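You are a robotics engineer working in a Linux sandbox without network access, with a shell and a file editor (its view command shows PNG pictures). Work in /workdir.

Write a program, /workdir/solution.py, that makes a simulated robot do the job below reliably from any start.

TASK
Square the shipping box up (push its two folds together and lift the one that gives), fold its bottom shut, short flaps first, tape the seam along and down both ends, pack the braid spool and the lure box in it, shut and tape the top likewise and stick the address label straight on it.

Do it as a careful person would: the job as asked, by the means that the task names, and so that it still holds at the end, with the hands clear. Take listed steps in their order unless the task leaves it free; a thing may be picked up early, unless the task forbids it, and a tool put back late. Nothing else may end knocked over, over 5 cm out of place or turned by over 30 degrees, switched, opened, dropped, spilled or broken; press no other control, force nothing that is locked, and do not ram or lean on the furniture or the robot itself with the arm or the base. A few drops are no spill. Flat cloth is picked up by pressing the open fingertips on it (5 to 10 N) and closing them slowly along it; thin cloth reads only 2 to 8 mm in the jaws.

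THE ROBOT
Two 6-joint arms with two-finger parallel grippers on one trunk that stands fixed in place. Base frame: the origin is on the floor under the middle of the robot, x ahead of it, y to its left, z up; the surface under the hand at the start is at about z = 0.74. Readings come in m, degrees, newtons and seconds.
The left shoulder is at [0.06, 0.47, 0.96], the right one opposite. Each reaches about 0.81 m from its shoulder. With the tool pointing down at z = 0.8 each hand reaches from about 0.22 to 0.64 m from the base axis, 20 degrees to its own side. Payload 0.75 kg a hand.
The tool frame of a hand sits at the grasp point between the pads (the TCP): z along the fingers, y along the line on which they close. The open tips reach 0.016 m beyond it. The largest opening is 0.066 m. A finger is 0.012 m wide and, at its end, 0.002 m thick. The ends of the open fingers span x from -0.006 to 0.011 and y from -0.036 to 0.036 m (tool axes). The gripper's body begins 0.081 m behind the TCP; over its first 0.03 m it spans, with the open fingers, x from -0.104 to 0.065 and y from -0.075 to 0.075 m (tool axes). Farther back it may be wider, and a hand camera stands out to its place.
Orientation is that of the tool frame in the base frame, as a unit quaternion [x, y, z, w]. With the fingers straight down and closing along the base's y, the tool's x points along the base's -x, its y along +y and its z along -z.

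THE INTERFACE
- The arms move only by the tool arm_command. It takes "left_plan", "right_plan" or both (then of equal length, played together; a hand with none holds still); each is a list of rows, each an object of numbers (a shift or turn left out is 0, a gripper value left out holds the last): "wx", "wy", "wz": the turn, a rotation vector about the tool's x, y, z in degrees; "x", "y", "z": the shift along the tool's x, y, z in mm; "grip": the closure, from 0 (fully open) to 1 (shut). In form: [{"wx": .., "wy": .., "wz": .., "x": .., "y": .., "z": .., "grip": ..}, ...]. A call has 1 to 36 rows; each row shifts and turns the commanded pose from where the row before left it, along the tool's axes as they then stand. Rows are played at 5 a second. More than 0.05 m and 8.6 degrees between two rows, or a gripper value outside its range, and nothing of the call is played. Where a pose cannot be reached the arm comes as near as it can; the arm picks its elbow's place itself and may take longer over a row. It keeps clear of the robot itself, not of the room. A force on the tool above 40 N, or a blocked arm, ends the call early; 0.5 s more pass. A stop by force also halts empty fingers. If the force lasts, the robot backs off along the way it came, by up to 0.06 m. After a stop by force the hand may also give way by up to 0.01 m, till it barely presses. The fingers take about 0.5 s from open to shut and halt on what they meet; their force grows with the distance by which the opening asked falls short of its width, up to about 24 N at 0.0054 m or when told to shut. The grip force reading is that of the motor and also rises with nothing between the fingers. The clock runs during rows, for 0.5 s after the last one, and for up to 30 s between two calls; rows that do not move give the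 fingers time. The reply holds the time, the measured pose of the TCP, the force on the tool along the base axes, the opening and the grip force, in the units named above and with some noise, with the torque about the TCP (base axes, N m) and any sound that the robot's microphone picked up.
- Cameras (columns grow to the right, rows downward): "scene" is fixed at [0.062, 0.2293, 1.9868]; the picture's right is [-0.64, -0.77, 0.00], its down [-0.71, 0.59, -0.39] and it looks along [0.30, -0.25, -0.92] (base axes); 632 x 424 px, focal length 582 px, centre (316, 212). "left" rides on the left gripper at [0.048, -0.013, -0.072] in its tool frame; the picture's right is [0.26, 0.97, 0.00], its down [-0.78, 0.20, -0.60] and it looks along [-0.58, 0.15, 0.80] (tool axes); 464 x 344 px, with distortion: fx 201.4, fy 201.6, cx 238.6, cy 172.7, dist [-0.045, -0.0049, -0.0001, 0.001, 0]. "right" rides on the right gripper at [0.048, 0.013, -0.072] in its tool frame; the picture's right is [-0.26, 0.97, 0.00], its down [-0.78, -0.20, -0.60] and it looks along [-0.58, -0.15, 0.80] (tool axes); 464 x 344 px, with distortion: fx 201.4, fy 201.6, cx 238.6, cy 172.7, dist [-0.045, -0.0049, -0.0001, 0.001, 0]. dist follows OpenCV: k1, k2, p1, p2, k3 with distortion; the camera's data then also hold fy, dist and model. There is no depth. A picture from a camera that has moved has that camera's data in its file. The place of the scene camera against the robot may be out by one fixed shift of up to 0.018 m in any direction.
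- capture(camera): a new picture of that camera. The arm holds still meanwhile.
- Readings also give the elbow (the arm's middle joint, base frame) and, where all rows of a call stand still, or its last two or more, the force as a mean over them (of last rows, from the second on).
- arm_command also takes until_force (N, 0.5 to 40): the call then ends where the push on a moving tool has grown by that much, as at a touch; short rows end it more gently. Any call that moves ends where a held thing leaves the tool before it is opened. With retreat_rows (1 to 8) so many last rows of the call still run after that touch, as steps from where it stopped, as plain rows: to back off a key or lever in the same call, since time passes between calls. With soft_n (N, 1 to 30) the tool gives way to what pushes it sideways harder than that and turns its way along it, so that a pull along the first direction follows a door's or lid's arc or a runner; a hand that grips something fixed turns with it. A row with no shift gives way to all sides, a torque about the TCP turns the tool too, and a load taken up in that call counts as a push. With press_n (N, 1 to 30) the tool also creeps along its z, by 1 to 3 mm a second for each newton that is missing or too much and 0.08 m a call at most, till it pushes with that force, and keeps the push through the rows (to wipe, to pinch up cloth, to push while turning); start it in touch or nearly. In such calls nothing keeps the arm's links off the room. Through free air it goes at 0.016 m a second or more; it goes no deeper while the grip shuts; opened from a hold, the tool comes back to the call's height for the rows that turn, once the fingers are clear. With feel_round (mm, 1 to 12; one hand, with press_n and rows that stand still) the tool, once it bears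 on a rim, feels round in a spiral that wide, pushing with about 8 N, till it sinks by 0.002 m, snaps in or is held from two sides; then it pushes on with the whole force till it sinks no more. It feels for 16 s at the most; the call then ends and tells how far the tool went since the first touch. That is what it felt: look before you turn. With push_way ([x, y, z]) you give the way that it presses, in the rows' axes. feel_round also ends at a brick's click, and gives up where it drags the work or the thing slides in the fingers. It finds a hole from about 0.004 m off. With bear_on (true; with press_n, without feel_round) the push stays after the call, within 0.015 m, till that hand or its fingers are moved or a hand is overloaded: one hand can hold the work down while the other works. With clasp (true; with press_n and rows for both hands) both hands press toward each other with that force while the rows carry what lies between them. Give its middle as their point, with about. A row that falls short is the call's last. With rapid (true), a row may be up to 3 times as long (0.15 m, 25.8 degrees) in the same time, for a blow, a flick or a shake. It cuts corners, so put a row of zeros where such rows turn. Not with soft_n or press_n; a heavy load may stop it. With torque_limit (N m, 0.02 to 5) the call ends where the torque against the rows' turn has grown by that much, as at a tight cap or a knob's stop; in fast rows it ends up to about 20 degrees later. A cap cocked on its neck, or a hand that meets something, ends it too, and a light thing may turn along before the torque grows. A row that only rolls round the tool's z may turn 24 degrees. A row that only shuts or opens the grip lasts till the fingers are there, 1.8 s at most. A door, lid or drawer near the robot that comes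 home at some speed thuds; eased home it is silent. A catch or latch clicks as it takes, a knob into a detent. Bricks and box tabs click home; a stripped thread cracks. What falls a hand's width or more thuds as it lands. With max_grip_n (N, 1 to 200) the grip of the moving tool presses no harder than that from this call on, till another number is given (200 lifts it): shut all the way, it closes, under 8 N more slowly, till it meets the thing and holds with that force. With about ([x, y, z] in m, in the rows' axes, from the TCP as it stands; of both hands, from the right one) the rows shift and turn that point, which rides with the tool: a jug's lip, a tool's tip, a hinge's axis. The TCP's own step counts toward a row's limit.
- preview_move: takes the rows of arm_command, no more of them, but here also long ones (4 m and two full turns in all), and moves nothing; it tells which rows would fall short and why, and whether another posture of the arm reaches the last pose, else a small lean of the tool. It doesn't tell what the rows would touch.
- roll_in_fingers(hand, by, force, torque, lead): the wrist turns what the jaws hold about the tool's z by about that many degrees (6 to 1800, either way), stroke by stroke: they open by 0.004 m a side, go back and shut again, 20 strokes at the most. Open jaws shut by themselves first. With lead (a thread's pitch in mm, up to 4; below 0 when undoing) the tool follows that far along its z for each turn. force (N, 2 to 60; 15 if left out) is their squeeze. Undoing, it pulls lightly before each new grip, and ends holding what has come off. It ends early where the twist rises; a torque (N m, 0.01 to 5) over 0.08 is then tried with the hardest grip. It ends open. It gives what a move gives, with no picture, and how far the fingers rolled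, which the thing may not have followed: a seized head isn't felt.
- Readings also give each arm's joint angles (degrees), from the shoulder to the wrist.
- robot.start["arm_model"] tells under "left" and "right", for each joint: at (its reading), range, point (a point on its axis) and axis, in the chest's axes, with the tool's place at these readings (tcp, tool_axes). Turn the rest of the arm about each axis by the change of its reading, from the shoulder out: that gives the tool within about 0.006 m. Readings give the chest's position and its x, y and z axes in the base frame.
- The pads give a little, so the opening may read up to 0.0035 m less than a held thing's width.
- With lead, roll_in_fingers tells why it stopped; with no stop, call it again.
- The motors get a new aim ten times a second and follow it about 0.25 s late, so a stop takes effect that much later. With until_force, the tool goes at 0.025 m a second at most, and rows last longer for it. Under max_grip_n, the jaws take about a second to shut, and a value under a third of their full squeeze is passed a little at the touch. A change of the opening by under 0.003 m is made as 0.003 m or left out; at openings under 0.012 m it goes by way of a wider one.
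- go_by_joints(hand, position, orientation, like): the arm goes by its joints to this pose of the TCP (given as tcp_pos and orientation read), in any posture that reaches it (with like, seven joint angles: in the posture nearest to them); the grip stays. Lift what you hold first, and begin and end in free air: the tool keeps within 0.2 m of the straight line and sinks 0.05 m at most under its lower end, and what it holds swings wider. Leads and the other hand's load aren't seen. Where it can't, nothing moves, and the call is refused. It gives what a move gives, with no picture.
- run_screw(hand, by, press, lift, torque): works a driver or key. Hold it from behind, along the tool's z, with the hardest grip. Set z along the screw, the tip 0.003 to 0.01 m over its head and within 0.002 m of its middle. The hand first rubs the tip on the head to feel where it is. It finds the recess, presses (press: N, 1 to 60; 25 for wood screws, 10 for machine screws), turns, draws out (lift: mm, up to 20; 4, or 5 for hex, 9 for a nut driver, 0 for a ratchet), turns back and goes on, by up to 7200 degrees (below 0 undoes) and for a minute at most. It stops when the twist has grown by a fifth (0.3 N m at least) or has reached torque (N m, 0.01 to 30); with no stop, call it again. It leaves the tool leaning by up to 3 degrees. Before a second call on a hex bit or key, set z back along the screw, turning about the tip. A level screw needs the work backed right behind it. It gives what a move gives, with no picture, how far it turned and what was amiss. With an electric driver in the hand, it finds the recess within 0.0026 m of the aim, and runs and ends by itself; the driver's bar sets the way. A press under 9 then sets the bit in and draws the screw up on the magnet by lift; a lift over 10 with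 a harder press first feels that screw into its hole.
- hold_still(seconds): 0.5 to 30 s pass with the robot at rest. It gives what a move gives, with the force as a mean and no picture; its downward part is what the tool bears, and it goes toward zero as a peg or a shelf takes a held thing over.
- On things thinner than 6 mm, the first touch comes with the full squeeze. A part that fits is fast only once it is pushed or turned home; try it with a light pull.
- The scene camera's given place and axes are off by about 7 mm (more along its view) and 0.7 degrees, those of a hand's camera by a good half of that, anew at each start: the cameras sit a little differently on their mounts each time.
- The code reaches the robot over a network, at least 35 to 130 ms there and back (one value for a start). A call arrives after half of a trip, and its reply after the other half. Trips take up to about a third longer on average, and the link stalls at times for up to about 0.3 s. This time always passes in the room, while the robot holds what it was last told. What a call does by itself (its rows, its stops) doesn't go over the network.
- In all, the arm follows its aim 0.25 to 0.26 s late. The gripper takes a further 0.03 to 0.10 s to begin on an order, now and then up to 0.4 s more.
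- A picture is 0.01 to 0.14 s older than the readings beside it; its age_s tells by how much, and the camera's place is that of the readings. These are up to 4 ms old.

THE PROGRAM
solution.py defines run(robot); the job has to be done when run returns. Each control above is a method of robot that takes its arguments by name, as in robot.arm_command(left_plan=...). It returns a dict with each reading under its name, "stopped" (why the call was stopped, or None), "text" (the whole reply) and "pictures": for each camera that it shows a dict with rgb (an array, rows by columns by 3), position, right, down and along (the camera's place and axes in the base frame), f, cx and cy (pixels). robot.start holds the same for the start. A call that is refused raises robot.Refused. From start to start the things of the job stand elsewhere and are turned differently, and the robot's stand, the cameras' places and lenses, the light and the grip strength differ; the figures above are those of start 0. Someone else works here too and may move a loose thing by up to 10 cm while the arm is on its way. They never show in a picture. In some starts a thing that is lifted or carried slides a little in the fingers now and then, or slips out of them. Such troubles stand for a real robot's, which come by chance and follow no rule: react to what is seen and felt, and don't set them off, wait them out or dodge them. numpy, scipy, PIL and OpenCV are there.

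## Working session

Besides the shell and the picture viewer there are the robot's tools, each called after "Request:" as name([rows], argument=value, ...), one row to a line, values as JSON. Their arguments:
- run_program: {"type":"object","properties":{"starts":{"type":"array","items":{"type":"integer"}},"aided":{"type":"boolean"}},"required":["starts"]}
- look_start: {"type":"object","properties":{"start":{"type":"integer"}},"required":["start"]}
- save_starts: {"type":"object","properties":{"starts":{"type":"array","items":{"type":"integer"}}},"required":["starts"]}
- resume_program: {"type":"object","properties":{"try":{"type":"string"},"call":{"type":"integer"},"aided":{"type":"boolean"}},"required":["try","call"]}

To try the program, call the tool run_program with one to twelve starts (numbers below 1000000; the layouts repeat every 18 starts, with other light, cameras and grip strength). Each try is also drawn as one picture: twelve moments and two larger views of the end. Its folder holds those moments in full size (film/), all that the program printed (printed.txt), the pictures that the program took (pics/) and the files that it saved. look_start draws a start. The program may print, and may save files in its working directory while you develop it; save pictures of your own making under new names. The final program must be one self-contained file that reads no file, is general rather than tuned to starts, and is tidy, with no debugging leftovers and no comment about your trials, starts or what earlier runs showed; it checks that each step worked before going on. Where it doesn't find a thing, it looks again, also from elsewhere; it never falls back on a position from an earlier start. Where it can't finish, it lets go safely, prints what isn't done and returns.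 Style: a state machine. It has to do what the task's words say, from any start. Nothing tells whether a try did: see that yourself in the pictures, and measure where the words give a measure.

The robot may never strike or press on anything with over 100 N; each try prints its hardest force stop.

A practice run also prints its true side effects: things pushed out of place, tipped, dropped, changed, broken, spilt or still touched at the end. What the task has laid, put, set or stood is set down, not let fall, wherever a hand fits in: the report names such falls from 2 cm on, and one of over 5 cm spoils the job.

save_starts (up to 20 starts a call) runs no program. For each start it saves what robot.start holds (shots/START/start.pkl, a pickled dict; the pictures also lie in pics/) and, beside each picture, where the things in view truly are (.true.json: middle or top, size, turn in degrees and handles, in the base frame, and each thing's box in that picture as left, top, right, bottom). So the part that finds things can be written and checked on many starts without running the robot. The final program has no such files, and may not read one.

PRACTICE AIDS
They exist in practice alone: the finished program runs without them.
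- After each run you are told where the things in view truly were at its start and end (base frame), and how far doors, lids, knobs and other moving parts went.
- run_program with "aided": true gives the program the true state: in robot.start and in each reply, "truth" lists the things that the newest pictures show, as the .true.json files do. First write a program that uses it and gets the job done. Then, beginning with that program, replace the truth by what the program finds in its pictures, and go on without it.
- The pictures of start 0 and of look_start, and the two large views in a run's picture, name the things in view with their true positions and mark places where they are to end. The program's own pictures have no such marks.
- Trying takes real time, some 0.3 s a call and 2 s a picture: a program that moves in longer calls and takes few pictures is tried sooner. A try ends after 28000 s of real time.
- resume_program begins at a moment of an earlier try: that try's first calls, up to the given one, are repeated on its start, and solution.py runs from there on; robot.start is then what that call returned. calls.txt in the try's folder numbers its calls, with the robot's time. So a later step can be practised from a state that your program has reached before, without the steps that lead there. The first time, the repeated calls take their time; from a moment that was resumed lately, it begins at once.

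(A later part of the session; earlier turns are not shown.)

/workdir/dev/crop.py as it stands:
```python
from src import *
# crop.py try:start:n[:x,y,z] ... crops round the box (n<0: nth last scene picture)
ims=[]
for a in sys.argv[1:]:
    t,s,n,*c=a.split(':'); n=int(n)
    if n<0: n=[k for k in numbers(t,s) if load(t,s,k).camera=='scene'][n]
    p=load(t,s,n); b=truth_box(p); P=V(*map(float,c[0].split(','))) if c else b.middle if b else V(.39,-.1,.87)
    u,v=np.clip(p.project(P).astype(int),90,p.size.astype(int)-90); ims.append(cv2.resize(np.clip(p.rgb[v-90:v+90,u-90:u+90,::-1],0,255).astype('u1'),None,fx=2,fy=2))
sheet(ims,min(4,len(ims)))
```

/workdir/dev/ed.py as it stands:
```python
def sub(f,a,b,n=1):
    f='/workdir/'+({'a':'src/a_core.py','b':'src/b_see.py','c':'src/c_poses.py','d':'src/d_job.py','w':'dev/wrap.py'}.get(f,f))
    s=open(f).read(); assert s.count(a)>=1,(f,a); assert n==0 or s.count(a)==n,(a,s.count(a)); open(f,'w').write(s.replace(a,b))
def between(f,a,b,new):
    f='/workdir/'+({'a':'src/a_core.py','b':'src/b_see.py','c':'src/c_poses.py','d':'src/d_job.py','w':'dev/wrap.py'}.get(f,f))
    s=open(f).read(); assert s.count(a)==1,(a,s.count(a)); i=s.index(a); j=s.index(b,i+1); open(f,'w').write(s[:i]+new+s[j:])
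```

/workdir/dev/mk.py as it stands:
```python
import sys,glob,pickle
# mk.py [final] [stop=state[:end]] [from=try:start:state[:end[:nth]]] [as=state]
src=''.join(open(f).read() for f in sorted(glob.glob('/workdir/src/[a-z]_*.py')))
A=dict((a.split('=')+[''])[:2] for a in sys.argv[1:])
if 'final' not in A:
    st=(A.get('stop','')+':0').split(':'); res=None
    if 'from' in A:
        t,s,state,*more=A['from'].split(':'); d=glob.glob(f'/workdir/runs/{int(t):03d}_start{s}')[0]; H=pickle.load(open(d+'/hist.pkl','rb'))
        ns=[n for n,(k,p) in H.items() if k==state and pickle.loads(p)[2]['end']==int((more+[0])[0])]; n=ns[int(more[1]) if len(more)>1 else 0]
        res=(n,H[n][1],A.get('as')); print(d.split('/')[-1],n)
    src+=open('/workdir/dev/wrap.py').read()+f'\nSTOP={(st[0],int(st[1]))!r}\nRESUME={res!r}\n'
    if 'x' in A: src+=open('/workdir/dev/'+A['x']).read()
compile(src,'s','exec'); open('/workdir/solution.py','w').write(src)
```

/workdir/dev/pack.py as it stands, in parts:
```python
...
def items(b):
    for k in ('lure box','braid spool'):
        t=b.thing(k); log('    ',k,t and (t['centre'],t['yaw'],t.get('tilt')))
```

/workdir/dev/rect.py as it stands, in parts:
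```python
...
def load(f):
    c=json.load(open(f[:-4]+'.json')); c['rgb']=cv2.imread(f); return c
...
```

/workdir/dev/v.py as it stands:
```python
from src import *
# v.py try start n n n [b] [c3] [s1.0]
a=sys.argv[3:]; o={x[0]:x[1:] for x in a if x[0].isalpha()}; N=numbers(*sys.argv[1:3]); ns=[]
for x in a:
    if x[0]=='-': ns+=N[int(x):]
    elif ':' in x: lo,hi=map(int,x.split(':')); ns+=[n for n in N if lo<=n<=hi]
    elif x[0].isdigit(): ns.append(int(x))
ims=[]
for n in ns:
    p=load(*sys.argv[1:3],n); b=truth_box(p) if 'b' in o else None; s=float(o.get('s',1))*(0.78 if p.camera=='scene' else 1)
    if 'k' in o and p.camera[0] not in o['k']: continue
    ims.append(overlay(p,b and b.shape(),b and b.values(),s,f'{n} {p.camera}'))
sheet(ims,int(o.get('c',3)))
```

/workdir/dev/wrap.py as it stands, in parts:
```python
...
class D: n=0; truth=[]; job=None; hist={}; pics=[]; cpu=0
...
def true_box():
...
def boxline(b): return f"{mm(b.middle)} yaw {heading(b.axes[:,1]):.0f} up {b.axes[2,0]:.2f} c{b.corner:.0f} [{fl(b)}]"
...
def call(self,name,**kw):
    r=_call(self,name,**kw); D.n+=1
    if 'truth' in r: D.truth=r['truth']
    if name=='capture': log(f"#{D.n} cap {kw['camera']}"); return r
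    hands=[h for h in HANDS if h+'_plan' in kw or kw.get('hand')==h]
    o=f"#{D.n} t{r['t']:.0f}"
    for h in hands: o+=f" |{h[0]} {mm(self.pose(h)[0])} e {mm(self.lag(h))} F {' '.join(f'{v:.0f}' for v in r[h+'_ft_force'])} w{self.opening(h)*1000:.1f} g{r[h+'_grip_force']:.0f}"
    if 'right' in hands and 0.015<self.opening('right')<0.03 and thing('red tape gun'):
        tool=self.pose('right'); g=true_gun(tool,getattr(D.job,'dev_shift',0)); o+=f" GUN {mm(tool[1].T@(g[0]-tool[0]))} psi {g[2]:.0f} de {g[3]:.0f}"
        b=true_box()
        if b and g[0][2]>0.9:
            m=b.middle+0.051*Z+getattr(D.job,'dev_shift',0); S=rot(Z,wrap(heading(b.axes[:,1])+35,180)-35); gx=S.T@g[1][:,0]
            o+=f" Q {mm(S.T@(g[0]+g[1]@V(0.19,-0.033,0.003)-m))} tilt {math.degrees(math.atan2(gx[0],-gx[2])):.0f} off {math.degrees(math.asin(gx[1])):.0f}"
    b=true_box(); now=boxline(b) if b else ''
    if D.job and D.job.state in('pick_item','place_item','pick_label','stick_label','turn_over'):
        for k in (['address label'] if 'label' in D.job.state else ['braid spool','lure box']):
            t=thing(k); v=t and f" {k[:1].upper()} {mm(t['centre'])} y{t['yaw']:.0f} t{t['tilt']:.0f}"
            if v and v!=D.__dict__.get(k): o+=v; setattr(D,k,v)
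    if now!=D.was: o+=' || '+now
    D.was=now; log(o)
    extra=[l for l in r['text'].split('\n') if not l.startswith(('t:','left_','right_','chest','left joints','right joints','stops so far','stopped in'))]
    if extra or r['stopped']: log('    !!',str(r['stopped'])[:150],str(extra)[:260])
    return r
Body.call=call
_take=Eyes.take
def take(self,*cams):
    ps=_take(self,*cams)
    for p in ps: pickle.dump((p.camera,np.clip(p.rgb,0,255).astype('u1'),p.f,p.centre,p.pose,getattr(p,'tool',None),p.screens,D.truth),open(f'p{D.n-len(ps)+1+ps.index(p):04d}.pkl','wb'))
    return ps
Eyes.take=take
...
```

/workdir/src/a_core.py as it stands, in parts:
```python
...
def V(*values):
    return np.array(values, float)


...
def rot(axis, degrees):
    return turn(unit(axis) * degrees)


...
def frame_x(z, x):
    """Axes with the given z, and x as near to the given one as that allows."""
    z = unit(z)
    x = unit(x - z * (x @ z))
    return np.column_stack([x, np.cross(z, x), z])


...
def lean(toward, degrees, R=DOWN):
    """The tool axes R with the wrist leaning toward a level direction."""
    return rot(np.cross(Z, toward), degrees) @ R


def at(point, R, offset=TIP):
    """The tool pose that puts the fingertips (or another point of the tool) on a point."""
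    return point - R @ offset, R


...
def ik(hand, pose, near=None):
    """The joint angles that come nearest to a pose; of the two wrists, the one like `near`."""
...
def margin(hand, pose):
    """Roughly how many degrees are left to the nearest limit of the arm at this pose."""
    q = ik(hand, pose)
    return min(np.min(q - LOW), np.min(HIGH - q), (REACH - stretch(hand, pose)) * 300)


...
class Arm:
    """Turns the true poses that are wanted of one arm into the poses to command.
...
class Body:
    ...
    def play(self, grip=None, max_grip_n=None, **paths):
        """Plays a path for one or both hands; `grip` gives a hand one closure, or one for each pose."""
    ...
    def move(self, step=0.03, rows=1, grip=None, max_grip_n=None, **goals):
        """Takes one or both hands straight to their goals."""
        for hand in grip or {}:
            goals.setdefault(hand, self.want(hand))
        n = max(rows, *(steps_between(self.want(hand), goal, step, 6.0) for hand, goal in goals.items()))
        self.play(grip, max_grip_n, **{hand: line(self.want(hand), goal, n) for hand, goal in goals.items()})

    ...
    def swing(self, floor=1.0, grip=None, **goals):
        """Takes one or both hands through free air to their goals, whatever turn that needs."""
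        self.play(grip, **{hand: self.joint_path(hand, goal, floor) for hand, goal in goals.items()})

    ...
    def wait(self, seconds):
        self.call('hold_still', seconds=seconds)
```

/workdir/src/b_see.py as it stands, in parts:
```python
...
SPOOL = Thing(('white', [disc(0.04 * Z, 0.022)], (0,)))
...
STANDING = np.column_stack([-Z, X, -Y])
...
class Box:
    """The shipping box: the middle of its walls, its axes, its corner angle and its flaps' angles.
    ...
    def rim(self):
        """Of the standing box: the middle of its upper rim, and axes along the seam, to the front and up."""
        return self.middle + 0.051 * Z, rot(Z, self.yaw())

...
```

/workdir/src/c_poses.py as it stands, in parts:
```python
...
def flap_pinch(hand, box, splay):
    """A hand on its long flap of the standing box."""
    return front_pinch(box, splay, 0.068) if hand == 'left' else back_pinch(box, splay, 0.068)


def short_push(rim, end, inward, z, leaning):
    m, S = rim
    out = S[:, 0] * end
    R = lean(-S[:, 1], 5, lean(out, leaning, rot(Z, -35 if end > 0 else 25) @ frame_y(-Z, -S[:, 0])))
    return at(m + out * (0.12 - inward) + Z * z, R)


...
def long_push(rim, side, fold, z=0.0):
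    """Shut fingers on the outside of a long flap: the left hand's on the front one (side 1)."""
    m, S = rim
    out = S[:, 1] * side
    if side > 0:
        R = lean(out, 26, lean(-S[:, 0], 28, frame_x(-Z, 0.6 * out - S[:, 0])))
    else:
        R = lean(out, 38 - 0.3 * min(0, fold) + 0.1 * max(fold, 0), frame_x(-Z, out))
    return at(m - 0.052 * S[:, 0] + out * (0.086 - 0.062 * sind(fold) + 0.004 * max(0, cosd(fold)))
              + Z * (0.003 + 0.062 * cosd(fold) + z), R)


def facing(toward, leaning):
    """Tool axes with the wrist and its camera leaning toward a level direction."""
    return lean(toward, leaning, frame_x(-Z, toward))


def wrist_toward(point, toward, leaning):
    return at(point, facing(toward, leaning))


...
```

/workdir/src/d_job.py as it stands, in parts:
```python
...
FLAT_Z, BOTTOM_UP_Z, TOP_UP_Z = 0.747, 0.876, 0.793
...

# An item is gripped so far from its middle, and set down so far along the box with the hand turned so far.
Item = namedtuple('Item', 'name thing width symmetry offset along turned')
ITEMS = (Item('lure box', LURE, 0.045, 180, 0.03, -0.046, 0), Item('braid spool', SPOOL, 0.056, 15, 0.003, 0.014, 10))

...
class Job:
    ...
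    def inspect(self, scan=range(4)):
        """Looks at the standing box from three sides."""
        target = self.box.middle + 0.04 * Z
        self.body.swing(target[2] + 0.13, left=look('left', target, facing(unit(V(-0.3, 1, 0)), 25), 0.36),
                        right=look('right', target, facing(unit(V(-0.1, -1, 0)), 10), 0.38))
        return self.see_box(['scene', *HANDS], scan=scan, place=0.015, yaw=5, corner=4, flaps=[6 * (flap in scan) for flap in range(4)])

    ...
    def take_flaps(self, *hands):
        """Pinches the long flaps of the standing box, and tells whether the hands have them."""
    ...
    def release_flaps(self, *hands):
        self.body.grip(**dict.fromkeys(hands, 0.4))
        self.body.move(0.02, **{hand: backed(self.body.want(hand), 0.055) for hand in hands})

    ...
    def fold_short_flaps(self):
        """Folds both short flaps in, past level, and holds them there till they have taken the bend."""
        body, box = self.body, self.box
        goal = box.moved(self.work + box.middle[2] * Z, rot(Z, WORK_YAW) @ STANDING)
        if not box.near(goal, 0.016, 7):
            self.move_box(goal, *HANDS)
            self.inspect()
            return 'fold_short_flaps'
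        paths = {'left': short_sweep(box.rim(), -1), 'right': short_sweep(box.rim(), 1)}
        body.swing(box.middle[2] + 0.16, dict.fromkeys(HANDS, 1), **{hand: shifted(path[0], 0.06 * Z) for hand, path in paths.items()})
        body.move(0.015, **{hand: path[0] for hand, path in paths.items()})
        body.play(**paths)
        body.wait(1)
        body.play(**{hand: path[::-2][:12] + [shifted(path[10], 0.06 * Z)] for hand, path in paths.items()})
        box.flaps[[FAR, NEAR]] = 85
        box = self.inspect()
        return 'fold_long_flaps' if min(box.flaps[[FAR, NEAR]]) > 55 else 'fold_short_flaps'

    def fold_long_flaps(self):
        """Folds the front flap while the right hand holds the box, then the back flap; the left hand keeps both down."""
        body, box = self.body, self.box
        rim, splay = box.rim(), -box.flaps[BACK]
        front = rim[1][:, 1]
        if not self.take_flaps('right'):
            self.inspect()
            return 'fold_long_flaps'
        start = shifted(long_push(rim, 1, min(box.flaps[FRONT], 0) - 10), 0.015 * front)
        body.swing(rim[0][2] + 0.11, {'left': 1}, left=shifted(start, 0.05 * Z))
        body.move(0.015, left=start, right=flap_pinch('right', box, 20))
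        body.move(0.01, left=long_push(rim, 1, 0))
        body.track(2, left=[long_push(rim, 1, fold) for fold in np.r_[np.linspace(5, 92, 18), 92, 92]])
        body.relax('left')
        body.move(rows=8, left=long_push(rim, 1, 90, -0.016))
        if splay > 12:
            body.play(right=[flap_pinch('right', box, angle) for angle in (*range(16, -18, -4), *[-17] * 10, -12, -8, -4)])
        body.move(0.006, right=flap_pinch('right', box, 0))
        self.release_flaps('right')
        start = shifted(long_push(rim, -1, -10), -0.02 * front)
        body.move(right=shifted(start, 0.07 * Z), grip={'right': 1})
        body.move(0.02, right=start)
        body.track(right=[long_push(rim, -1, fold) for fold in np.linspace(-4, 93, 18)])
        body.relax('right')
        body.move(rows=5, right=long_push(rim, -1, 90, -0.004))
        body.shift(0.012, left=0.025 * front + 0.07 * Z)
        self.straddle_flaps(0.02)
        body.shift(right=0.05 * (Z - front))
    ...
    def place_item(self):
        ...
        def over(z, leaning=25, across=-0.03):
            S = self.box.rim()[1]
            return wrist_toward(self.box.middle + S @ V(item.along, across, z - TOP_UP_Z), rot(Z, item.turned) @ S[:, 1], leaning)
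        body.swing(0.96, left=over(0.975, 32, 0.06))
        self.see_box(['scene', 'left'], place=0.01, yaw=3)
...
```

```bash
cd /workdir && python3 - <<'E'
import sys; sys.path.insert(0,'dev')
from ed import *
sub('d',"        body.play(**paths)\n        body.wait(1)\n","        body.play(**paths)\n        body.wait(15)\n")
sub('d',"0.03, -0.046, 0), Item('braid spool', SPOOL, 0.056, 15, 0.003, 0.014, 10))","0.03, 0.047, 0), Item('braid spool', SPOOL, 0.056, 15, 0.003, -0.014, 0))")
sub('c',"def short_push(",'''def back_brace(rim, z):
    """The half-open right hand astride the back flap: one fingertip outside its foot, one on the far short flap."""
    m, S = rim
    return at(m + S @ V(0.06, -0.071 - 0.1 * z, z), lean(S[:, 0], 5, frame_x(-Z, -S[:, 0])))


def short_push(''')
sub('d',"""        if not self.take_flaps('right'):
            self.inspect()
            return 'fold_long_flaps'
""","""        if splay < 12:
            body.swing(rim[0][2] + 0.11, {'right': 0.5}, right=back_brace(rim, 0.12))
            body.move(0.012, right=back_brace(rim, -0.007))
        elif self.take_flaps('right'):
            body.move(0.004, right=flap_pinch('right', box, min(splay, 20)))
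        else:
            self.inspect()
            return 'fold_long_flaps'
""")
sub('d',"body.move(0.015, left=start, right=flap_pinch('right', box, 20))","body.move(0.015, left=start)")
sub('d',"""        if splay > 12:
            body.play(right=[flap_pinch('right', box, angle) for angle in (*range(16, -18, -4), *[-17] * 10, -12, -8, -4)])
        body.move(0.006, right=flap_pinch('right', box, 0))
        self.release_flaps('right')
""","""        if splay < 12:
            body.move(0.015, right=back_brace(rim, 0.11))
        else:
            body.play(right=[flap_pinch('right', box, angle) for angle in (*range(16, -18, -4), *[-17] * 10, -12, -8, -4, 0)])
            self.release_flaps('right')
""")
E
python3 dev/mk.py from=89:0:pick_item:1 stop=pick_label:1
```

```text
089_start0 249
```

Request:
resume_program(try="089_start0", call=249, aided=true)

```text
start 0: the program ran to its end; ended at 735 s after 102 calls; force stops 0; side effects: order carton back top is still touched; order carton front top is still touched; picture: runs/092_start0/film.png
truly, at the start (base frame, m): shipping box middle [0.4, -0.09, 0.742], turned -90.0 degrees; braid spool middle [0.358, 0.067, 0.76], turned -87.0 degrees; shipping box inside top [0.355, -0.09, 0.828], turned -90.0 degrees; lure box middle [0.29, 0.14, 0.757], turned -87.0 degrees; address label middle [0.52, 0.14, 0.815], turned -90.0 degrees; shipping box front bottom flap middle [0.306, -0.09, 0.742], turned to 0.0 degrees (shut 90.0, open 0.0); shipping box left bottom flap middle [0.31, -0.055, 0.749], turned to 0.0 degrees (shut 90.0, open 0.0); shipping box back bottom flap middle [0.306, -0.26, 0.752], turned to 0.0 degrees (shut 90.0, open 0.0); shipping box left wall middle [0.4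, -0.055, 0.749], turned to 2.0 degrees (shut 90.0, open 0.0); shipping box back wall middle [0.4, -0.26, 0.752], turned to 178.0 degrees (shut 90.0, open 0.0); shipping box front top flap middle [0.494, -0.09, 0.742], turned to 0.0 degrees (shut 90.0, open 0.0); shipping box left top flap middle [0.49, -0.055, 0.749], turned to 0.0 degrees (shut 90.0, open 0.0); shipping box back top flap middle [0.494, -0.26, 0.752], turned to 0.0 degrees (shut 90.0, open 0.0); label feeder middle [0.546, 0.14, 0.777], turned -90.0 degrees; red tape gun middle [0.414, -0.491, 0.769], turned 10.0 degrees; leaflet middle [0.734, -0.175, 0.873], turned -90.0 degrees
truly, at the end (base frame, m): shipping box middle [0.444, -0.031, 0.792], turned -32.0 degrees; lure box middle [0.444, -0.142, 0.765], turned 56.0 degrees; address label middle [0.52, 0.14, 0.815], turned -90.0 degrees; shipping box left top flap middle [0.334, -0.063, 0.839], turned to 90.0 degrees (shut 90.0, open 0.0); shipping box front top flap middle [0.421, -0.068, 0.843], turned to 90.3 degrees (shut 90.0, open 0.0); shipping box back top flap middle [0.379, -0.146, 0.854], turned to 75.6 degrees (shut 90.0, open 0.0); shipping box left wall middle [0.297, -0.042, 0.792], turned to 88.0 degrees (shut 90.0, open 0.0); shipping box back wall middle [0.357, -0.181, 0.792], turned to 92.0 degrees (shut 90.0, open 0.0); shipping box right top flap middle [0.466, -0.149, 0.839], turned to 90.0 degrees (shut 90.0, open 0.0); shipping box right bottom flap middle [0.466, -0.149, 0.745], turned to 89.7 degrees (shut 90.0, open 0.0); shipping box right wall middle [0.504, -0.171, 0.792], turned to 88.0 degrees (shut 90.0, open 0.0); label feeder middle [0.546, 0.14, 0.777], turned -90.0 degrees; leaflet middle [0.734, -0.175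, 0.873], turned -90.0 degrees; red tape gun middle [0.419, -0.491, 0.769], turned 10.0 degrees
truly, parts that move: shipping box front bottom flap turns from 90 (shut) to 0 (open) degrees: 0 at the start, 0 to 90.2 on the way, 90 at the end; shipping box left bottom flap turns from 90 (shut) to 0 (open) degrees: 0 at the start, 0 to 89.9 on the way, 89.7 at the end; shipping box back bottom flap turns from 90 (shut) to 0 (open) degrees: 0 at the start, 0 to 90.2 on the way, 90 at the end; shipping box left wall turns from 90 (shut) to 0 (open) degrees: 2 at the start, 2 to 88 on the way, 88 at the end; shipping box back wall turns from 90 (shut) to 0 (open) degrees: 178 at the start, 92 to 178 on the way, 92 at the end; shipping box front top flap turns from 90 (shut) to 0 (open) degrees: 0 at the start, -0.3 to 90.3 on the way, 90.3 at the end; shipping box left top flap turns from 90 (shut) to 0 (open) degrees: 0 at the start, -0.1 to 143.4 on the way, 90 at the end; shipping box back top flap turns from 90 (shut) to 0 (open) degrees: 0 at the start, -0.3 to 75.6 on the way, 75.6 at the end
EXC Blocked('a pose was out of reach')
```

```bash
cd /workdir && dev/H 92 0 "== place_item" 110 | grep -v cap | sed -n '9,11p;36,39p;56,95p'; cd dev; python3 crop.py 92:0:-1
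```

```text
#271 |l 406 -111 829 e -2 -1 25 w44.0 L 413 -90 815 y90 t1 || 367 -87 792 y-0 c92 [1 -0 0 -0]
#272 |l 410 -115 825 e 3 -5 46 w44.0 L 417 -95 810 y90 t3 || 369 -87 792 y-0 c92 [1 -0 0 -0]
#273 |l 408 -116 835 e 1 -6 56 w56.0 L 418 -94 765 y90 t0 || 370 -87 792 y-0 c92 [1 -0 0 -0]
#300 |l 349 -110 778 e -1 0 0 B 357 -113 766 y-117 t4 L 426 -94 765 y89 t0
#301 |l 349 -110 891 e 0 0 -3
#302 |l 352 -79 971 e 2 -1 -3
== shut_top end 1 at call 304 cpu 6
#323 |l 311 -55 961 e -1 2 -3 w0.0 |r 467 -163 963 e -4 3 -1 w0.0 || 400 -106 792 y-34 c92 [0 80 -0 87]
#324 |l 317 65 1031 e 0 1 0 w0.0 |r 353 -249 1091 e -2 0 1 w0.0 || 401 -106 792 y-35 c92 [0 80 -0 87]
   seen 393 -105 793 y-35 c93 [4 85 1 85] ERR -8 1 1 [-0.  -0.  -0.3] c1 < 0.98 0.97>
== fold_long_flaps end 1 at call 327 cpu 19
#328 |r 393 -208 982 e -3 0 2 w33.0 || 400 -106 792 y-34 c92 [0 80 -0 87]
#329 |r 399 -197 860 e -4 1 7 w33.5 || 400 -106 792 y-34 c92 [0 90 0 87]
#330 |l 413 31 974 e 0 3 3 w0.0 || 400 -106 793 y-34 c92 [0 90 0 87]
#331 |l 414 31 923 e 1 2 3 w0.0
#332 |l 398 8 924 e -1 1 3 w0.0 || 400 -106 792 y-34 c92 [0 90 0 87]
#333 |l 398 4 923 e 5 5 3 w0.0 || 400 -106 792 y-34 c92 [3 90 0 87]
#334 |l 396 -3 920 e 9 7 2 w0.0 || 400 -106 792 y-34 c92 [9 90 0 87]
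#335 |l 389 -15 916 e 9 4 3 w0.0 || 400 -106 792 y-34 c92 [20 90 0 88]
#336 |l 383 -24 911 e 8 3 5 w0.0 || 400 -106 792 y-34 c92 [31 90 0 88]
#337 |l 370 -35 903 e 0 -2 4 w0.0 || 397 -107 792 y-32 c92 [45 90 0 89]
#338 |l 367 -41 895 e 0 -2 6 w0.0 || 397 -107 792 y-32 c92 [55 90 0 89]
#339 |l 360 -49 886 e -4 -6 7 w0.0 || 397 -107 792 y-32 c92 [68 90 0 89]
#340 |l 354 -52 876 e -8 -7 7 w0.0 || 397 -107 792 y-32 c92 [78 90 0 90]
#341 |l 352 -53 864 e -9 -6 6 w0.0 || 397 -107 792 y-32 c92 [89 90 -0 90]
#342 |l 352 -52 862 e -9 -5 5 w0.0 || 397 -107 792 y-32 c92 [90 90 -0 90]
#343 |l 354 -55 862 e -7 -8 18 w0.0
#344 |r 392 -205 970 e -4 2 0 w33.0 || 397 -107 793 y-32 c92 [90 90 -0 90]
#345 |r 272 -183 992 e -3 1 2 w0.0 || 397 -107 792 y-32 c92 [90 90 -0 90]
#346 |r 274 -183 921 e -2 0 1 w0.0 || 397 -107 793 y-32 c92 [90 90 -0 90]
#347 |r 292 -153 919 e -5 -1 -2 w0.0 || 397 -107 793 y-32 c92 [90 90 10 90]
#348 |r 307 -137 916 e 0 -1 0 w0.0 || 398 -107 793 y-32 c92 [90 90 28 90]
#349 |r 317 -127 904 e 1 -3 -1 w0.0 || 398 -107 793 y-32 c92 [90 90 43 90]
#350 |r 322 -114 891 e -2 -1 0 w0.0 || 401 -106 793 y-32 c92 [90 90 61 90]
#351 |r 323 -114 877 e -5 -6 4 w0.0 || 401 -106 793 y-32 c92 [90 90 76 90]
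    ["right hand out of reach, approached as far as the arm can: row 3 (row 3: the arm can't take that pose from this posture; short by 0.008 m and 0.
Traceback (most recent call last):
```

```bash
cd /workdir && grep "out of reach" runs/092_start0/log.txt | cut -c1-300; cat dev/g3.py | head -30; cat > /tmp/t.py <<'E'
import glob
exec(''.join(open(f).read() for f in sorted(glob.glob('/workdir/src/[a-z]_*.py'))))
np.set_printoptions(suppress=True,precision=0)
for z in (BOTTOM_UP_Z,TOP_UP_Z):
    rim=Box((0.39,-0.115,z),rot(Z,-35)@STANDING).rim()
    for f in (-10,20,50,70,80,93): print(z,f,ik('right',long_push(rim,-1,f)),ik('left',long_push(rim,1,f)))
E
python3 /tmp/t.py
```

```text
    !! None ["right hand out of reach, approached as far as the arm can: row 3 (row 3: the arm can't take that pose from this posture; short by 0.008 m and 0.0 degrees)"]
    raise Blocked(reply['stopped'] or 'a pose was out of reach')
<run_path>.Blocked: a pose was out of reach
from src import *
exec(open('g2.py').read().split('\nfor z')[0])
box=Box((0.395,-0.115,BOTTOM_UP_Z),rot(Z,-38)@STANDING)
s=open('../src/d_job.py').read(); a=s.index("        low, high, end ="); exec('if 1:\n'+s[a:s.index("        def hands",a)])
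for a,b in zip(keys,keys[1:]):
    for h in HANDS: rep(str(b[3:]),h,[clasp(h,k) for k in np.linspace(a,b,9)])
0.876 -10 [ 51. -19. 130.   5.  28.  -7.] [-48.  22.  78. -21.  48.  21.]
0.876 20 [ 52. -12. 124.   4.  28.  -6.] [-52.  24.  75. -19.  47.  16.]
0.876 50 [ 52.  -7. 124.   6.  20.  -8.] [-55.  27.  75. -17.  44.  13.]
0.876 70 [ 52.  -3. 125.   9.  13. -11.] [-56.  28.  76. -17.  41.  12.]
0.876 80 [ 52.  -1. 126.  12.  10. -14.] [-57.  29.  77. -17.  39.  12.]
0.876 93 [ 52.   1. 128.  26.   5. -27.] [-57.  30.  78. -18.  37.  13.]
0.793 -10 [ 51.  -9. 140.  15.   9. -18.] [-48.  27.  87. -28.  35.  30.]
0.793 20 [ 52.  -3. 133.  11.  10. -13.] [-52.  29.  84. -25.  34.  24.]
0.793 50 [ 52.   4. 131.  40.   3. -42.] [-55.  32.  83. -23.  32.  20.]
0.793 70 [  52.    8.  131.  155.    5. -157.] [-56.  34.  83. -23.  29.  20.]
0.793 80 [  52.   11.  131.  166.    8. -168.] [-57.  35.  83. -23.  28.  20.]
0.793 93 [  52.   13.  132.  171.   13. -173.] [-57.  37.  83. -25.  26.  21.]
```

```bash
cd /workdir && python3 - <<'E'
import sys; sys.path.insert(0,'dev')
from ed import *
sub('c',"R = lean(out, 38 - 0.3 * min(0, fold) + 0.1 * max(fold, 0), frame_x(-Z, out))","R = lean(out, 38 - 0.3 * min(0, fold) + 0.1 * max(fold, 0), lean(S[:, 0], 18, frame_x(-Z, out)))")
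sub('w',"    b=true_box(); now=boxline(b) if b else ''\n","""    for h,(a,b) in D.worst.items():
        if a<8: o+=f" SING{h[0]} {a:.0f}"
        if b<3: o+=f" LIM{h[0]} {b:.0f}"
    D.worst={}
    b=true_box(); now=boxline(b) if b else ''
""")
sub('w',"Body.call=call\n","""Body.call=call
_aim=Arm.aim; D.worst={}
def aim(self,pose):
    r=_aim(self,pose); a,b=D.worst.get(self.hand,(99,99)); D.worst[self.hand]=min(a,self.q[4]),min(b,margin(self.hand,pose)); return r
Arm.aim=aim
""")
sub('d',"""            return wrist_toward(self.box.middle + S @ V(item.along, across, z - TOP_UP_Z), rot(Z, item.turned) @ S[:, 1], leaning)
""","""            return at(self.box.middle + S @ V(item.along, across, z - TOP_UP_Z), lean(-S[:, 0], item.tilt, facing(S[:, 1], leaning)))
""")
sub('d',"with the hand turned so far.","with the hand tilted so far from the far wall.")
sub('d',"offset along turned","offset along tilt")
sub('d',"0.03, 0.047, 0), Item","0.03, 0.046, 8), Item")
E
python3 /tmp/t.py; python3 dev/mk.py from=89:0:pick_item:1 stop=pick_label:1
```

```text
0.876 -10 [ 37. -15. 128.  47.  42. -54.] [-48.  22.  78. -21.  48.  21.]
0.876 20 [ 39.  -8. 122.  45.  41. -51.] [-52.  24.  75. -19.  47.  16.]
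0.876 50 [ 40.  -3. 121.  53.  36. -60.] [-55.  27.  75. -17.  44.  13.]
0.876 70 [ 40.   1. 122.  62.  32. -69.] [-56.  28.  76. -17.  41.  12.]
0.876 80 [ 40.   2. 123.  67.  31. -75.] [-57.  29.  77. -17.  39.  12.]
0.876 93 [ 40.   4. 125.  75.  30. -84.] [-57.  30.  78. -18.  37.  13.]
0.793 -10 [ 37.  -5. 137.  68.  32. -80.] [-48.  27.  87. -28.  35.  30.]
0.793 20 [ 39.   1. 130.  65.  31. -75.] [-52.  29.  84. -25.  34.  24.]
0.793 50 [ 40.   7. 128.  77.  29. -88.] [-55.  32.  83. -23.  32.  20.]
0.793 70 [  40.   12.  127.   89.   28. -101.] [-56.  34.  83. -23.  29.  20.]
0.793 80 [  40.   14.  128.   96.   28. -108.] [-57.  35.  83. -23.  28.  20.]
0.793 93 [  40.   17.  128.  104.   30. -118.] [-57.  37.  83. -25.  26.  21.]
089_start0 249
```

Request:
resume_program(try="089_start0", call=249, aided=true)

```text
start 0: the program ran to its end; ended at 895 s after 199 calls; force stops 0; side effects: none; picture: runs/093_start0/film.png
truly, at the start (base frame, m): shipping box middle [0.4, -0.09, 0.742], turned -90.0 degrees; braid spool middle [0.358, 0.067, 0.76], turned -87.0 degrees; shipping box inside top [0.355, -0.09, 0.828], turned -90.0 degrees; lure box middle [0.29, 0.14, 0.757], turned -87.0 degrees; address label middle [0.52, 0.14, 0.815], turned -90.0 degrees; shipping box front bottom flap middle [0.306, -0.09, 0.742], turned to 0.0 degrees (shut 90.0, open 0.0); shipping box left bottom flap middle [0.31, -0.055, 0.749], turned to 0.0 degrees (shut 90.0, open 0.0); shipping box back bottom flap middle [0.306, -0.26, 0.752], turned to 0.0 degrees (shut 90.0, open 0.0); shipping box left wall middle [0.4, -0.055, 0.749], turned to 2.0 degrees (shut 90.0, open 0.0); shipping box back wall middle [0.4, -0.26, 0.752], turned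 to 178.0 degrees (shut 90.0, open 0.0); shipping box front top flap middle [0.494, -0.09, 0.742], turned to 0.0 degrees (shut 90.0, open 0.0); shipping box left top flap middle [0.49, -0.055, 0.749], turned to 0.0 degrees (shut 90.0, open 0.0); shipping box back top flap middle [0.494, -0.26, 0.752], turned to 0.0 degrees (shut 90.0, open 0.0); label feeder middle [0.546, 0.14, 0.777], turned -90.0 degrees; red tape gun middle [0.414, -0.491, 0.769], turned 10.0 degrees; leaflet middle [0.734, -0.175, 0.873], turned -90.0 degrees
truly, at the end (base frame, m): shipping box middle [0.436, -0.027, 0.792], turned -32.0 degrees; address label middle [0.52, 0.14, 0.815], turned -90.0 degrees; shipping box right top flap middle [0.458, -0.145, 0.839], turned to 90.0 degrees (shut 90.0, open 0.0); shipping box right wall middle [0.496, -0.167, 0.792], turned to 88.0 degrees (shut 90.0, open 0.0); shipping box left top flap middle [0.326, -0.059, 0.839], turned to 90.0 degrees (shut 90.0, open 0.0); shipping box back top flap middle [0.372, -0.141, 0.843], turned to 90.2 degrees (shut 90.0, open 0.0); shipping box left wall middle [0.289, -0.037, 0.792], turned to 88.0 degrees (shut 90.0, open 0.0); shipping box front top flap middle [0.413, -0.064, 0.843], turned to 90.3 degrees (shut 90.0, open 0.0); shipping box back wall middle [0.349, -0.177, 0.792], turned to 92.0 degrees (shut 90.0, open 0.0); leaflet middle [0.734, -0.175, 0.873], turned -90.0 degrees; red tape gun middle [0.419, -0.491, 0.769], turned 10.0 degrees; label feeder middle [0.546, 0.14, 0.777], turned -90.0 degrees
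truly, parts that move: shipping box front bottom flap turns from 90 (shut) to 0 (open) degrees: 0 at the start, 0 to 90.2 on the way, 90 at the end; shipping box left bottom flap turns from 90 (shut) to 0 (open) degrees: 0 at the start, 0 to 89.9 on the way, 89.7 at the end; shipping box back bottom flap turns from 90 (shut) to 0 (open) degrees: 0 at the start, 0 to 90.2 on the way, 90 at the end; shipping box left wall turns from 90 (shut) to 0 (open) degrees: 2 at the start, 2 to 88 on the way, 88 at the end; shipping box back wall turns from 90 (shut) to 0 (open) degrees: 178 at the start, 92 to 178 on the way, 92 at the end; shipping box front top flap turns from 90 (shut) to 0 (open) degrees: 0 at the start, 0 to 90.3 on the way, 90.3 at the end; shipping box left top flap turns from 90 (shut) to 0 (open) degrees: 0 at the start, -0.1 to 143.2 on the way, 90 at the end; shipping box back top flap turns from 90 (shut) to 0 (open) degrees: 0 at the start, -0.1 to 90.3 on the way, 90.2 at the end
```

```bash
cd /workdir && dev/H 93 0 "== place_item" 11 | tail -3; grep -n "SING\|LIM" runs/093_start0/log.txt | sed -E 's/\|.*(SING|LIM)/\1/' | cut -c1-40 | tr '\n' ';'; C=130 dev/H 93 0 "== fetch_gun" 120 | grep -v '^#3[67][0-9] .*e -*[0-9] -*[0-9] -*[0-9]$' | sed -E 's/\|\|.*//' | tail -n +14; cd dev; python3 v.py 93 0 4 445:449 s1.0 2>&1 | tail -2
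```

```text
#270 |l 402 -111 827 e -3 -1 -3 w43.9 LIMl 2 L 411 -87 817 y91 t8
#271 |l 404 -109 804 e 0 1 0 w43.9 LIMl 2 L 412 -85 794 y91 t8
#272 |l 404 -108 778 e -1 2 -1 w43.9 LIMl 3 L 412 -84 767 y91 t8
28:#265 t572 LIMl 1 L 410 -88 969 y89 t1;29:#266 t573 LIMl 1 L 413 -88 906 y90 t9;31:#268 t574 LIMl -1 L 410 -87 869 y91 t;32:#269 t575 LIMl 1 L 410 -90 853 y90 t8;33:#270 t576 LIMl 2 L 411 -87 817 y91 t8;34:#271 t577 LIMl 2 L 412 -85 794 y91 t8;35:#272 t578 LIMl 3 L 412 -84 767 y91 t8;36:#273 t580 LIMl 3 L 413 -84 765 y91 t1;37:#274 t582 LIMl -1 L 412 -84 765 y90 t;38:#275 t583 LIMl 2 || 366 -88 792 yaw 0;94:#316 t641 LIMl -1;95:#317 t647 LIMl -1 || 397 -111 792 yaw;103:#321 t658 LIMr 2 || 396 -110 792 yaw;104:#322 t660 LIMr 3;   roller 158 16 31 held 10 -1 6 39 aside 0 flex -1 < 0.47>
#383 |r 588 -223 1022 e -1 -1 1 GUN 8 0 1 psi 39 de 1 Q 167 -3 -9 tilt -9 off 0 
   roller 167 0 -15 held 11 0 5 39 aside 0 flex 1 < 0.47>
#386 |r 596 -226 978 e -1 -1 -1 GUN 8 0 1 psi 40 de 0 Q 157 -7 -46 tilt -15 off -1
#387 |l 400 -104 862 e 5 -4 17
#388 |r 574 -210 976 e -4 3 -7 GUN 9 -1 2 psi 40 de 7 Q 137 -8 -51 tilt -14 off -2 
    ['heard: rip, snap, rip']
#389 |r 571 -207 983 e -3 1 -8 GUN 10 0 2 psi 40 de 8 Q 137 -8 -46 tilt -12 off -2
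    ['heard: snap, rip']
#390 |r 557 -194 1010 e -3 4 -7 GUN 9 0 2 psi 40 de 8 Q 138 -4 -25 tilt -7 off -2
    ['heard: rip']
#391 |r 537 -182 1038 e -3 4 -6 GUN 9 0 2 psi 40 de 7 Q 136 -3 -2 tilt 0 off -2
    ['heard: rip']
   roller 135 -4 -9 held 12 -1 6 40 aside 1 flex 8 < 0.40>
#394 |r 523 -171 1057 e -6 10 -6 GUN 10 1 3 psi 40 de 0 Q 113 3 17 tilt -2 off -0
   roller 111 5 11 held 13 0 7 40 aside -1 flex 1 < 0.41>
#397 |l 391 -109 862 e -3 -9 16
#398 |r 521 -176 1061 e 2 1 -4 GUN 11 1 3 psi 40 de 0 Q 121 -1 19 tilt 1 off -0
#399 |r 515 -176 1057 e 1 -1 -4 GUN 10 1 3 psi 40 de 1 Q 119 -5 15 tilt 1 off -0
    ['heard: rip']
#400 |r 488 -156 1058 e 2 -2 0 GUN 10 1 3 psi 40 de 0 Q 84 -1 15 tilt 1 off 0
    ['heard: rip']
   roller 80 1 9 held 13 0 8 40 aside 0 flex 0 < 0.40>
== finish_tape end 1 at call 402 cpu 23
#403 |l 385 -96 891 e -1 -1 -4
#404 |l 401 -25 887 e 3 3 2
#405 |l 403 -28 862 e 5 0 14
   seen 385 -101 793 y-32 c93 [90 90 20 90] ERR -7 1 1 [-0.  -0.  -0.2] c1 < 0.79>
#407 |r 423 -114 1060 e 1 1 -1 GUN 10 2 3 psi 40 de 0 Q 40 -1 15 tilt 11 off 0
    ['heard: rip']
#408 |r 362 -78 1058 e -1 1 0 GUN 10 3 2 psi 40 de 0 Q -4 -1 15 tilt 18 off 0
    ['heard: rip, rip']
   roller -1 -3 10 held 13 0 8 40 aside -1 flex 0 < 0.45>
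#410 |r 311 -47 1054 e 0 0 0 GUN 11 4 2 psi 40 de 1 Q -44 -4 15 tilt 24 off -0
    ['heard: rip']
#411 |r 260 -14 1047 e 0 0 0 GUN 11 3 2 psi 40 de 1 Q -82 -5 15 tilt 31 off -0
    ['heard: rip']
   roller -78 -6 10 held 13 0 8 40 aside -1 flex 1 < 0.52>
#413 |r 200 25 1028 e 0 1 0 GUN 12 4 1 psi 40 de 2 Q -117 -3 15 tilt 43 off 0
    ['heard: rip']
#414 |r 162 44 995 e -3 -1 -7 GUN 11 5 1 psi 40 de 1 Q -137 -9 -2 tilt 51 off -1
#415 |r 138 63 969 e -3 -1 -4 GUN 12 5 1 psi 40 de 1 Q -147 -5 -7 tilt 59 off -0
#416 |r 140 67 946 e 7 -3 -2 GUN 12 5 1 psi 40 de 0 Q -137 -6 -17 tilt 64 off -2
#417 |l 403 -28 862 e 5 0 14
#418 |r 141 67 944 e 8 -4 1 GUN 11 5 0 psi 40 de -4 Q -139 -5 -21 tilt 63 off -2
   roller -126 -9 -18 held 13 0 8 40 aside 5 flex -3 < 0.43>
#420 |r 142 68 943 e 5 -3 2 GUN 11 4 1 psi 40 de -6 Q -137 -4 -22 tilt 63 off -2
    ['heard: rip']
   roller -126 -7 -21 held 13 0 8 40 aside 5 flex -5 < 0.42>
#422 |r 138 68 928 e -2 -1 2 GUN 12 5 0 psi 41 de -7 Q -137 -6 -33 tilt 64 off -2
   roller -124 12 -31 held 13 0 8 40 aside 4 flex -5 < 0.35>
#424 |r 136 67 913 e -2 -2 1 GUN 11 5 0 psi 42 de -7 Q -139 -10 -48 tilt 64 off -2
    ['heard: rip']
   roller -124 3 -46 held 13 0 8 40 aside 5 flex -6 < 0.35>
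#426 |r 136 67 903 e -2 -2 2 GUN 12 5 1 psi 41 de -7
    ['heard: snap, rip']
   roller -125 1 -55 held 13 0 8 40 aside 5 flex -6 < 0.38>
#428 |r 115 82 927 e -2 -1 -9 GUN 13 5 2 psi 40 de -6 Q -191 -5 -67 tilt 53 off -1
#429 |r 152 60 1018 e -4 2 -7 GUN 13 5 2 psi 41 de -6 Q -218 -5 -17 tilt 29 off -2
    ['heard: snap']
#430 |r 185 40 1111 e -3 4 -4 GUN 14 4 3 psi 40 de -3 Q -241 0 63 tilt 12 off -0
== return_gun end 1 at call 430 cpu 25
#431 |l 402 -24 892 e 4 4 -6
#432 |l 303 422 1049 e 3 2 -1
#433 |r 227 -227 1109 e 1 2 0 GUN 13 1 4 psi 41 de -1 Q -103 -201 64 tilt -0 off -0
#434 |r 396 -335 1152 e 1 0 -2 GUN 12 -1 4 psi 40 de -1 Q 97 -203 109 tilt -1 off -0
#435 |r 401 -469 1073 e 1 11 3 GUN 16 -1 3 psi 40 de -0 Q 308 -193 89 tilt 25 off 36 
#436 |r 400 -480 1069 e 0 0 -1 GUN 16 -2 3 psi 40 de -0 Q 337 -242 79 tilt 32 off 26
   roller 340 -244 76 held 13 0 8 40 aside -200 flex 0 < 0.61>
#438 |r 441 -505 936 e 0 0 0 GUN 16 -2 3 psi 41 de 0 Q 387 -243 -52 tilt 33 off 26
#439 |r 439 -505 914 e -2 -1 -2 GUN 16 -2 2 psi 41 de -0 Q 386 -246 -74 tilt 33 off 25 
#440 |r 438 -505 913 e -2 -1 -3 GUN 16 -2 3 psi 41 de -1 Q 386 -247 -76 tilt 33 off 25
#441 |r 363 -518 771 e 2 0 1 GUN 4 -2 2 psi 90 de 0 
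#442 |r 362 -518 769 e 1 0 -1
#443 |r 362 -517 870 e 1 0 0
== check_tape end 1 at call 443 cpu 25
#444 |l 226 24 959 e 1 1 0 |r 508 -305 971 e -2 -108 29 
#445 |l 226 24 959 e 1 1 0 |r 509 -195 944 e 0 2 2
   seen 386 -102 793 y-32 c93 [81 90 90 90] ERR -6 0 1 [-0.  -0.   0.3] c1 < 0.70 0.70 0.81>
== pick_label end 1 at call 448 cpu 30
                                                                                                            ~~~~^^^^^^^^^^^^^^^^^^^^^^^^^^^^^^^
FileNotFoundError: [Errno 2] No such file or directory: '/workdir/runs/093_start0/p0004.pkl'
```

View /workdir/runs/093_start0/film.png

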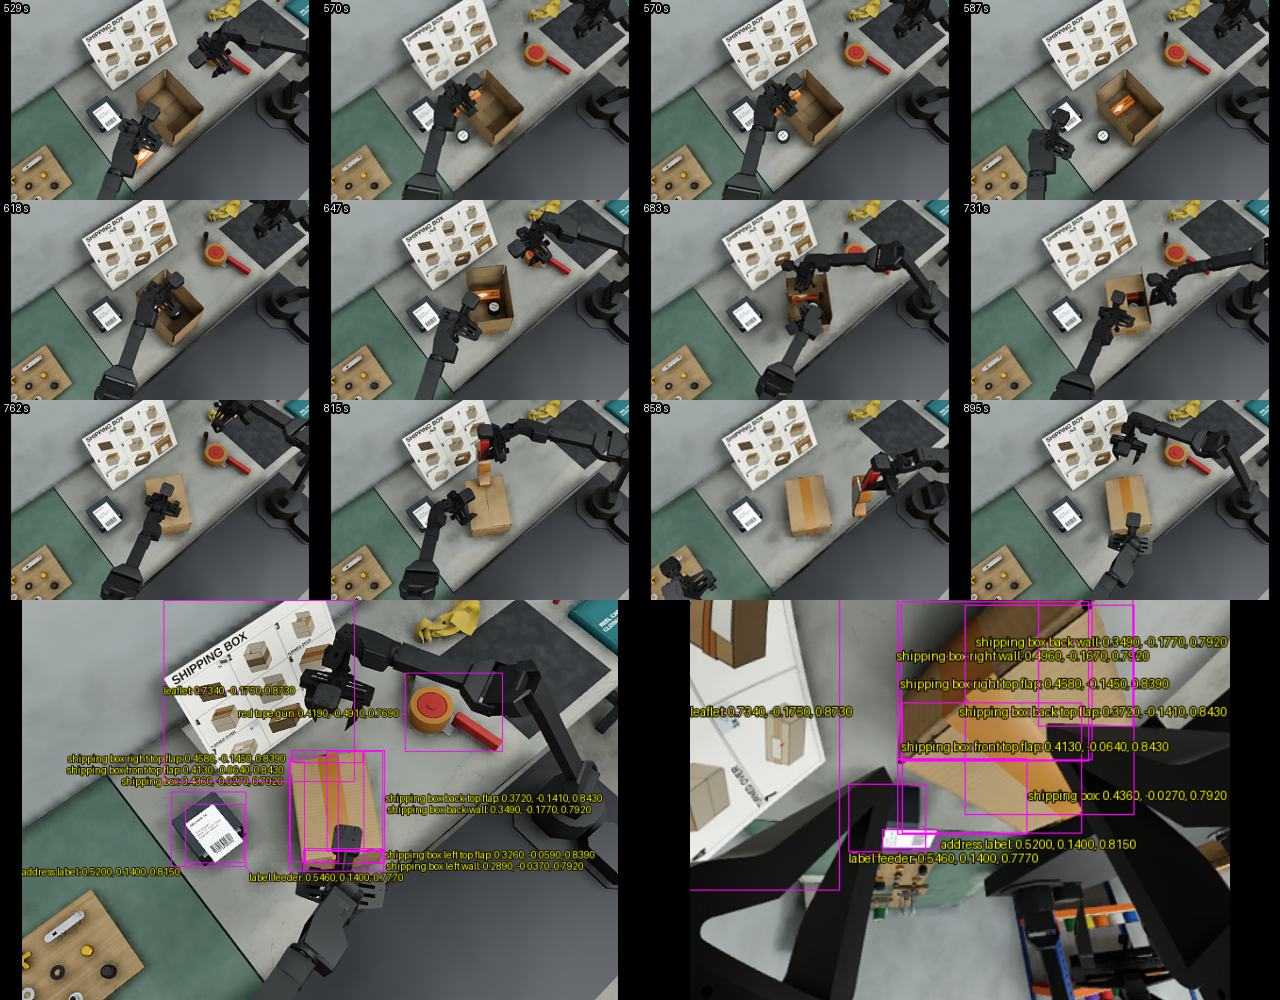

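```bash
cd /workdir && ls runs/066*; grep -n -i "label" runs/066_start*/solution.py 2>/dev/null | head; ls -t dev/*.py | head -40 | tr '\n' ' '; cat shots/0/pics/000_scene.true.json | python3 -c "
import json,sys
d=json.load(sys.stdin)
for t in (d if isinstance(d,list) else d.get('things',d)):
    if 'label' in t['name'] or 'inside' in t['name']: print(t)"
```

```text
calls.txt
film.png
hist.pkl
log.txt
printed.txt
solution.py
341:def label_pose(tip,d,p=25,s=1):
344:    t=b.thing('address label'); log('    label',t and {k:v for k,v in t.items() if k not in('name','box')})
349:        t=b.thing('address label'); log('    label',t and ((S.T@(V(*t['centre'])-m)*1000).round(),t['yaw'],t['tilt'],t['foot_top_z']))
350:    P=lambda a,z,p=20:label_pose(m+S@V(a,0.043,z),d,p)
dev/wrap.py dev/ed.py dev/x1.py dev/g3.py dev/g2.py dev/g1.py dev/crop.py dev/tab.py dev/t4.py dev/t7.py dev/t6.py dev/src.py dev/t5.py dev/t3.py dev/sized.py dev/x.py dev/v.py dev/mk.py dev/pick.py dev/t2.py dev/t.py dev/cal2.py dev/cal1.py dev/see.py dev/f4.py dev/label.py dev/pack.py dev/turn.py dev/gun2.py dev/lib.py dev/util.py dev/chk.py dev/rect.py dev/f3.py dev/f1.py dev/f5.py dev/layouts.py dev/f2.py dev/lib1.py dev/fitlag.py {'name': 'shipping box inside', 'top': [0.355, -0.09, 0.828], 'size': [0.228, 0.158], 'yaw': -90.0}
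{'name': 'address label', 'centre': [0.52, 0.14, 0.815], 'size': [0.076, 0.114, 0.0], 'yaw': -90.0, 'tilt': 0, 'foot_top_z': [0.814, 0.816], 'box': [173, 223, 216, 275]}
{'name': 'label feeder', 'centre': [0.546, 0.14, 0.777], 'size': [0.12, 0.118, 0.075], 'yaw': -90.0, 'tilt': 0, 'foot_top_z': [0.74, 0.815], 'box': [158, 213, 201, 282]}
```

```bash
cd /workdir && python3 - <<'E'
import pickle,glob,cv2,numpy as np
from PIL import Image
fs=sorted(glob.glob('runs/066_start*/film/*'))
print(fs[-4:])
im=Image.open(glob.glob('runs/066_start*/film.png')[0]); im.crop((0,400,1280,1000)).save('/tmp/a.png')
E
```

```text
[]
```

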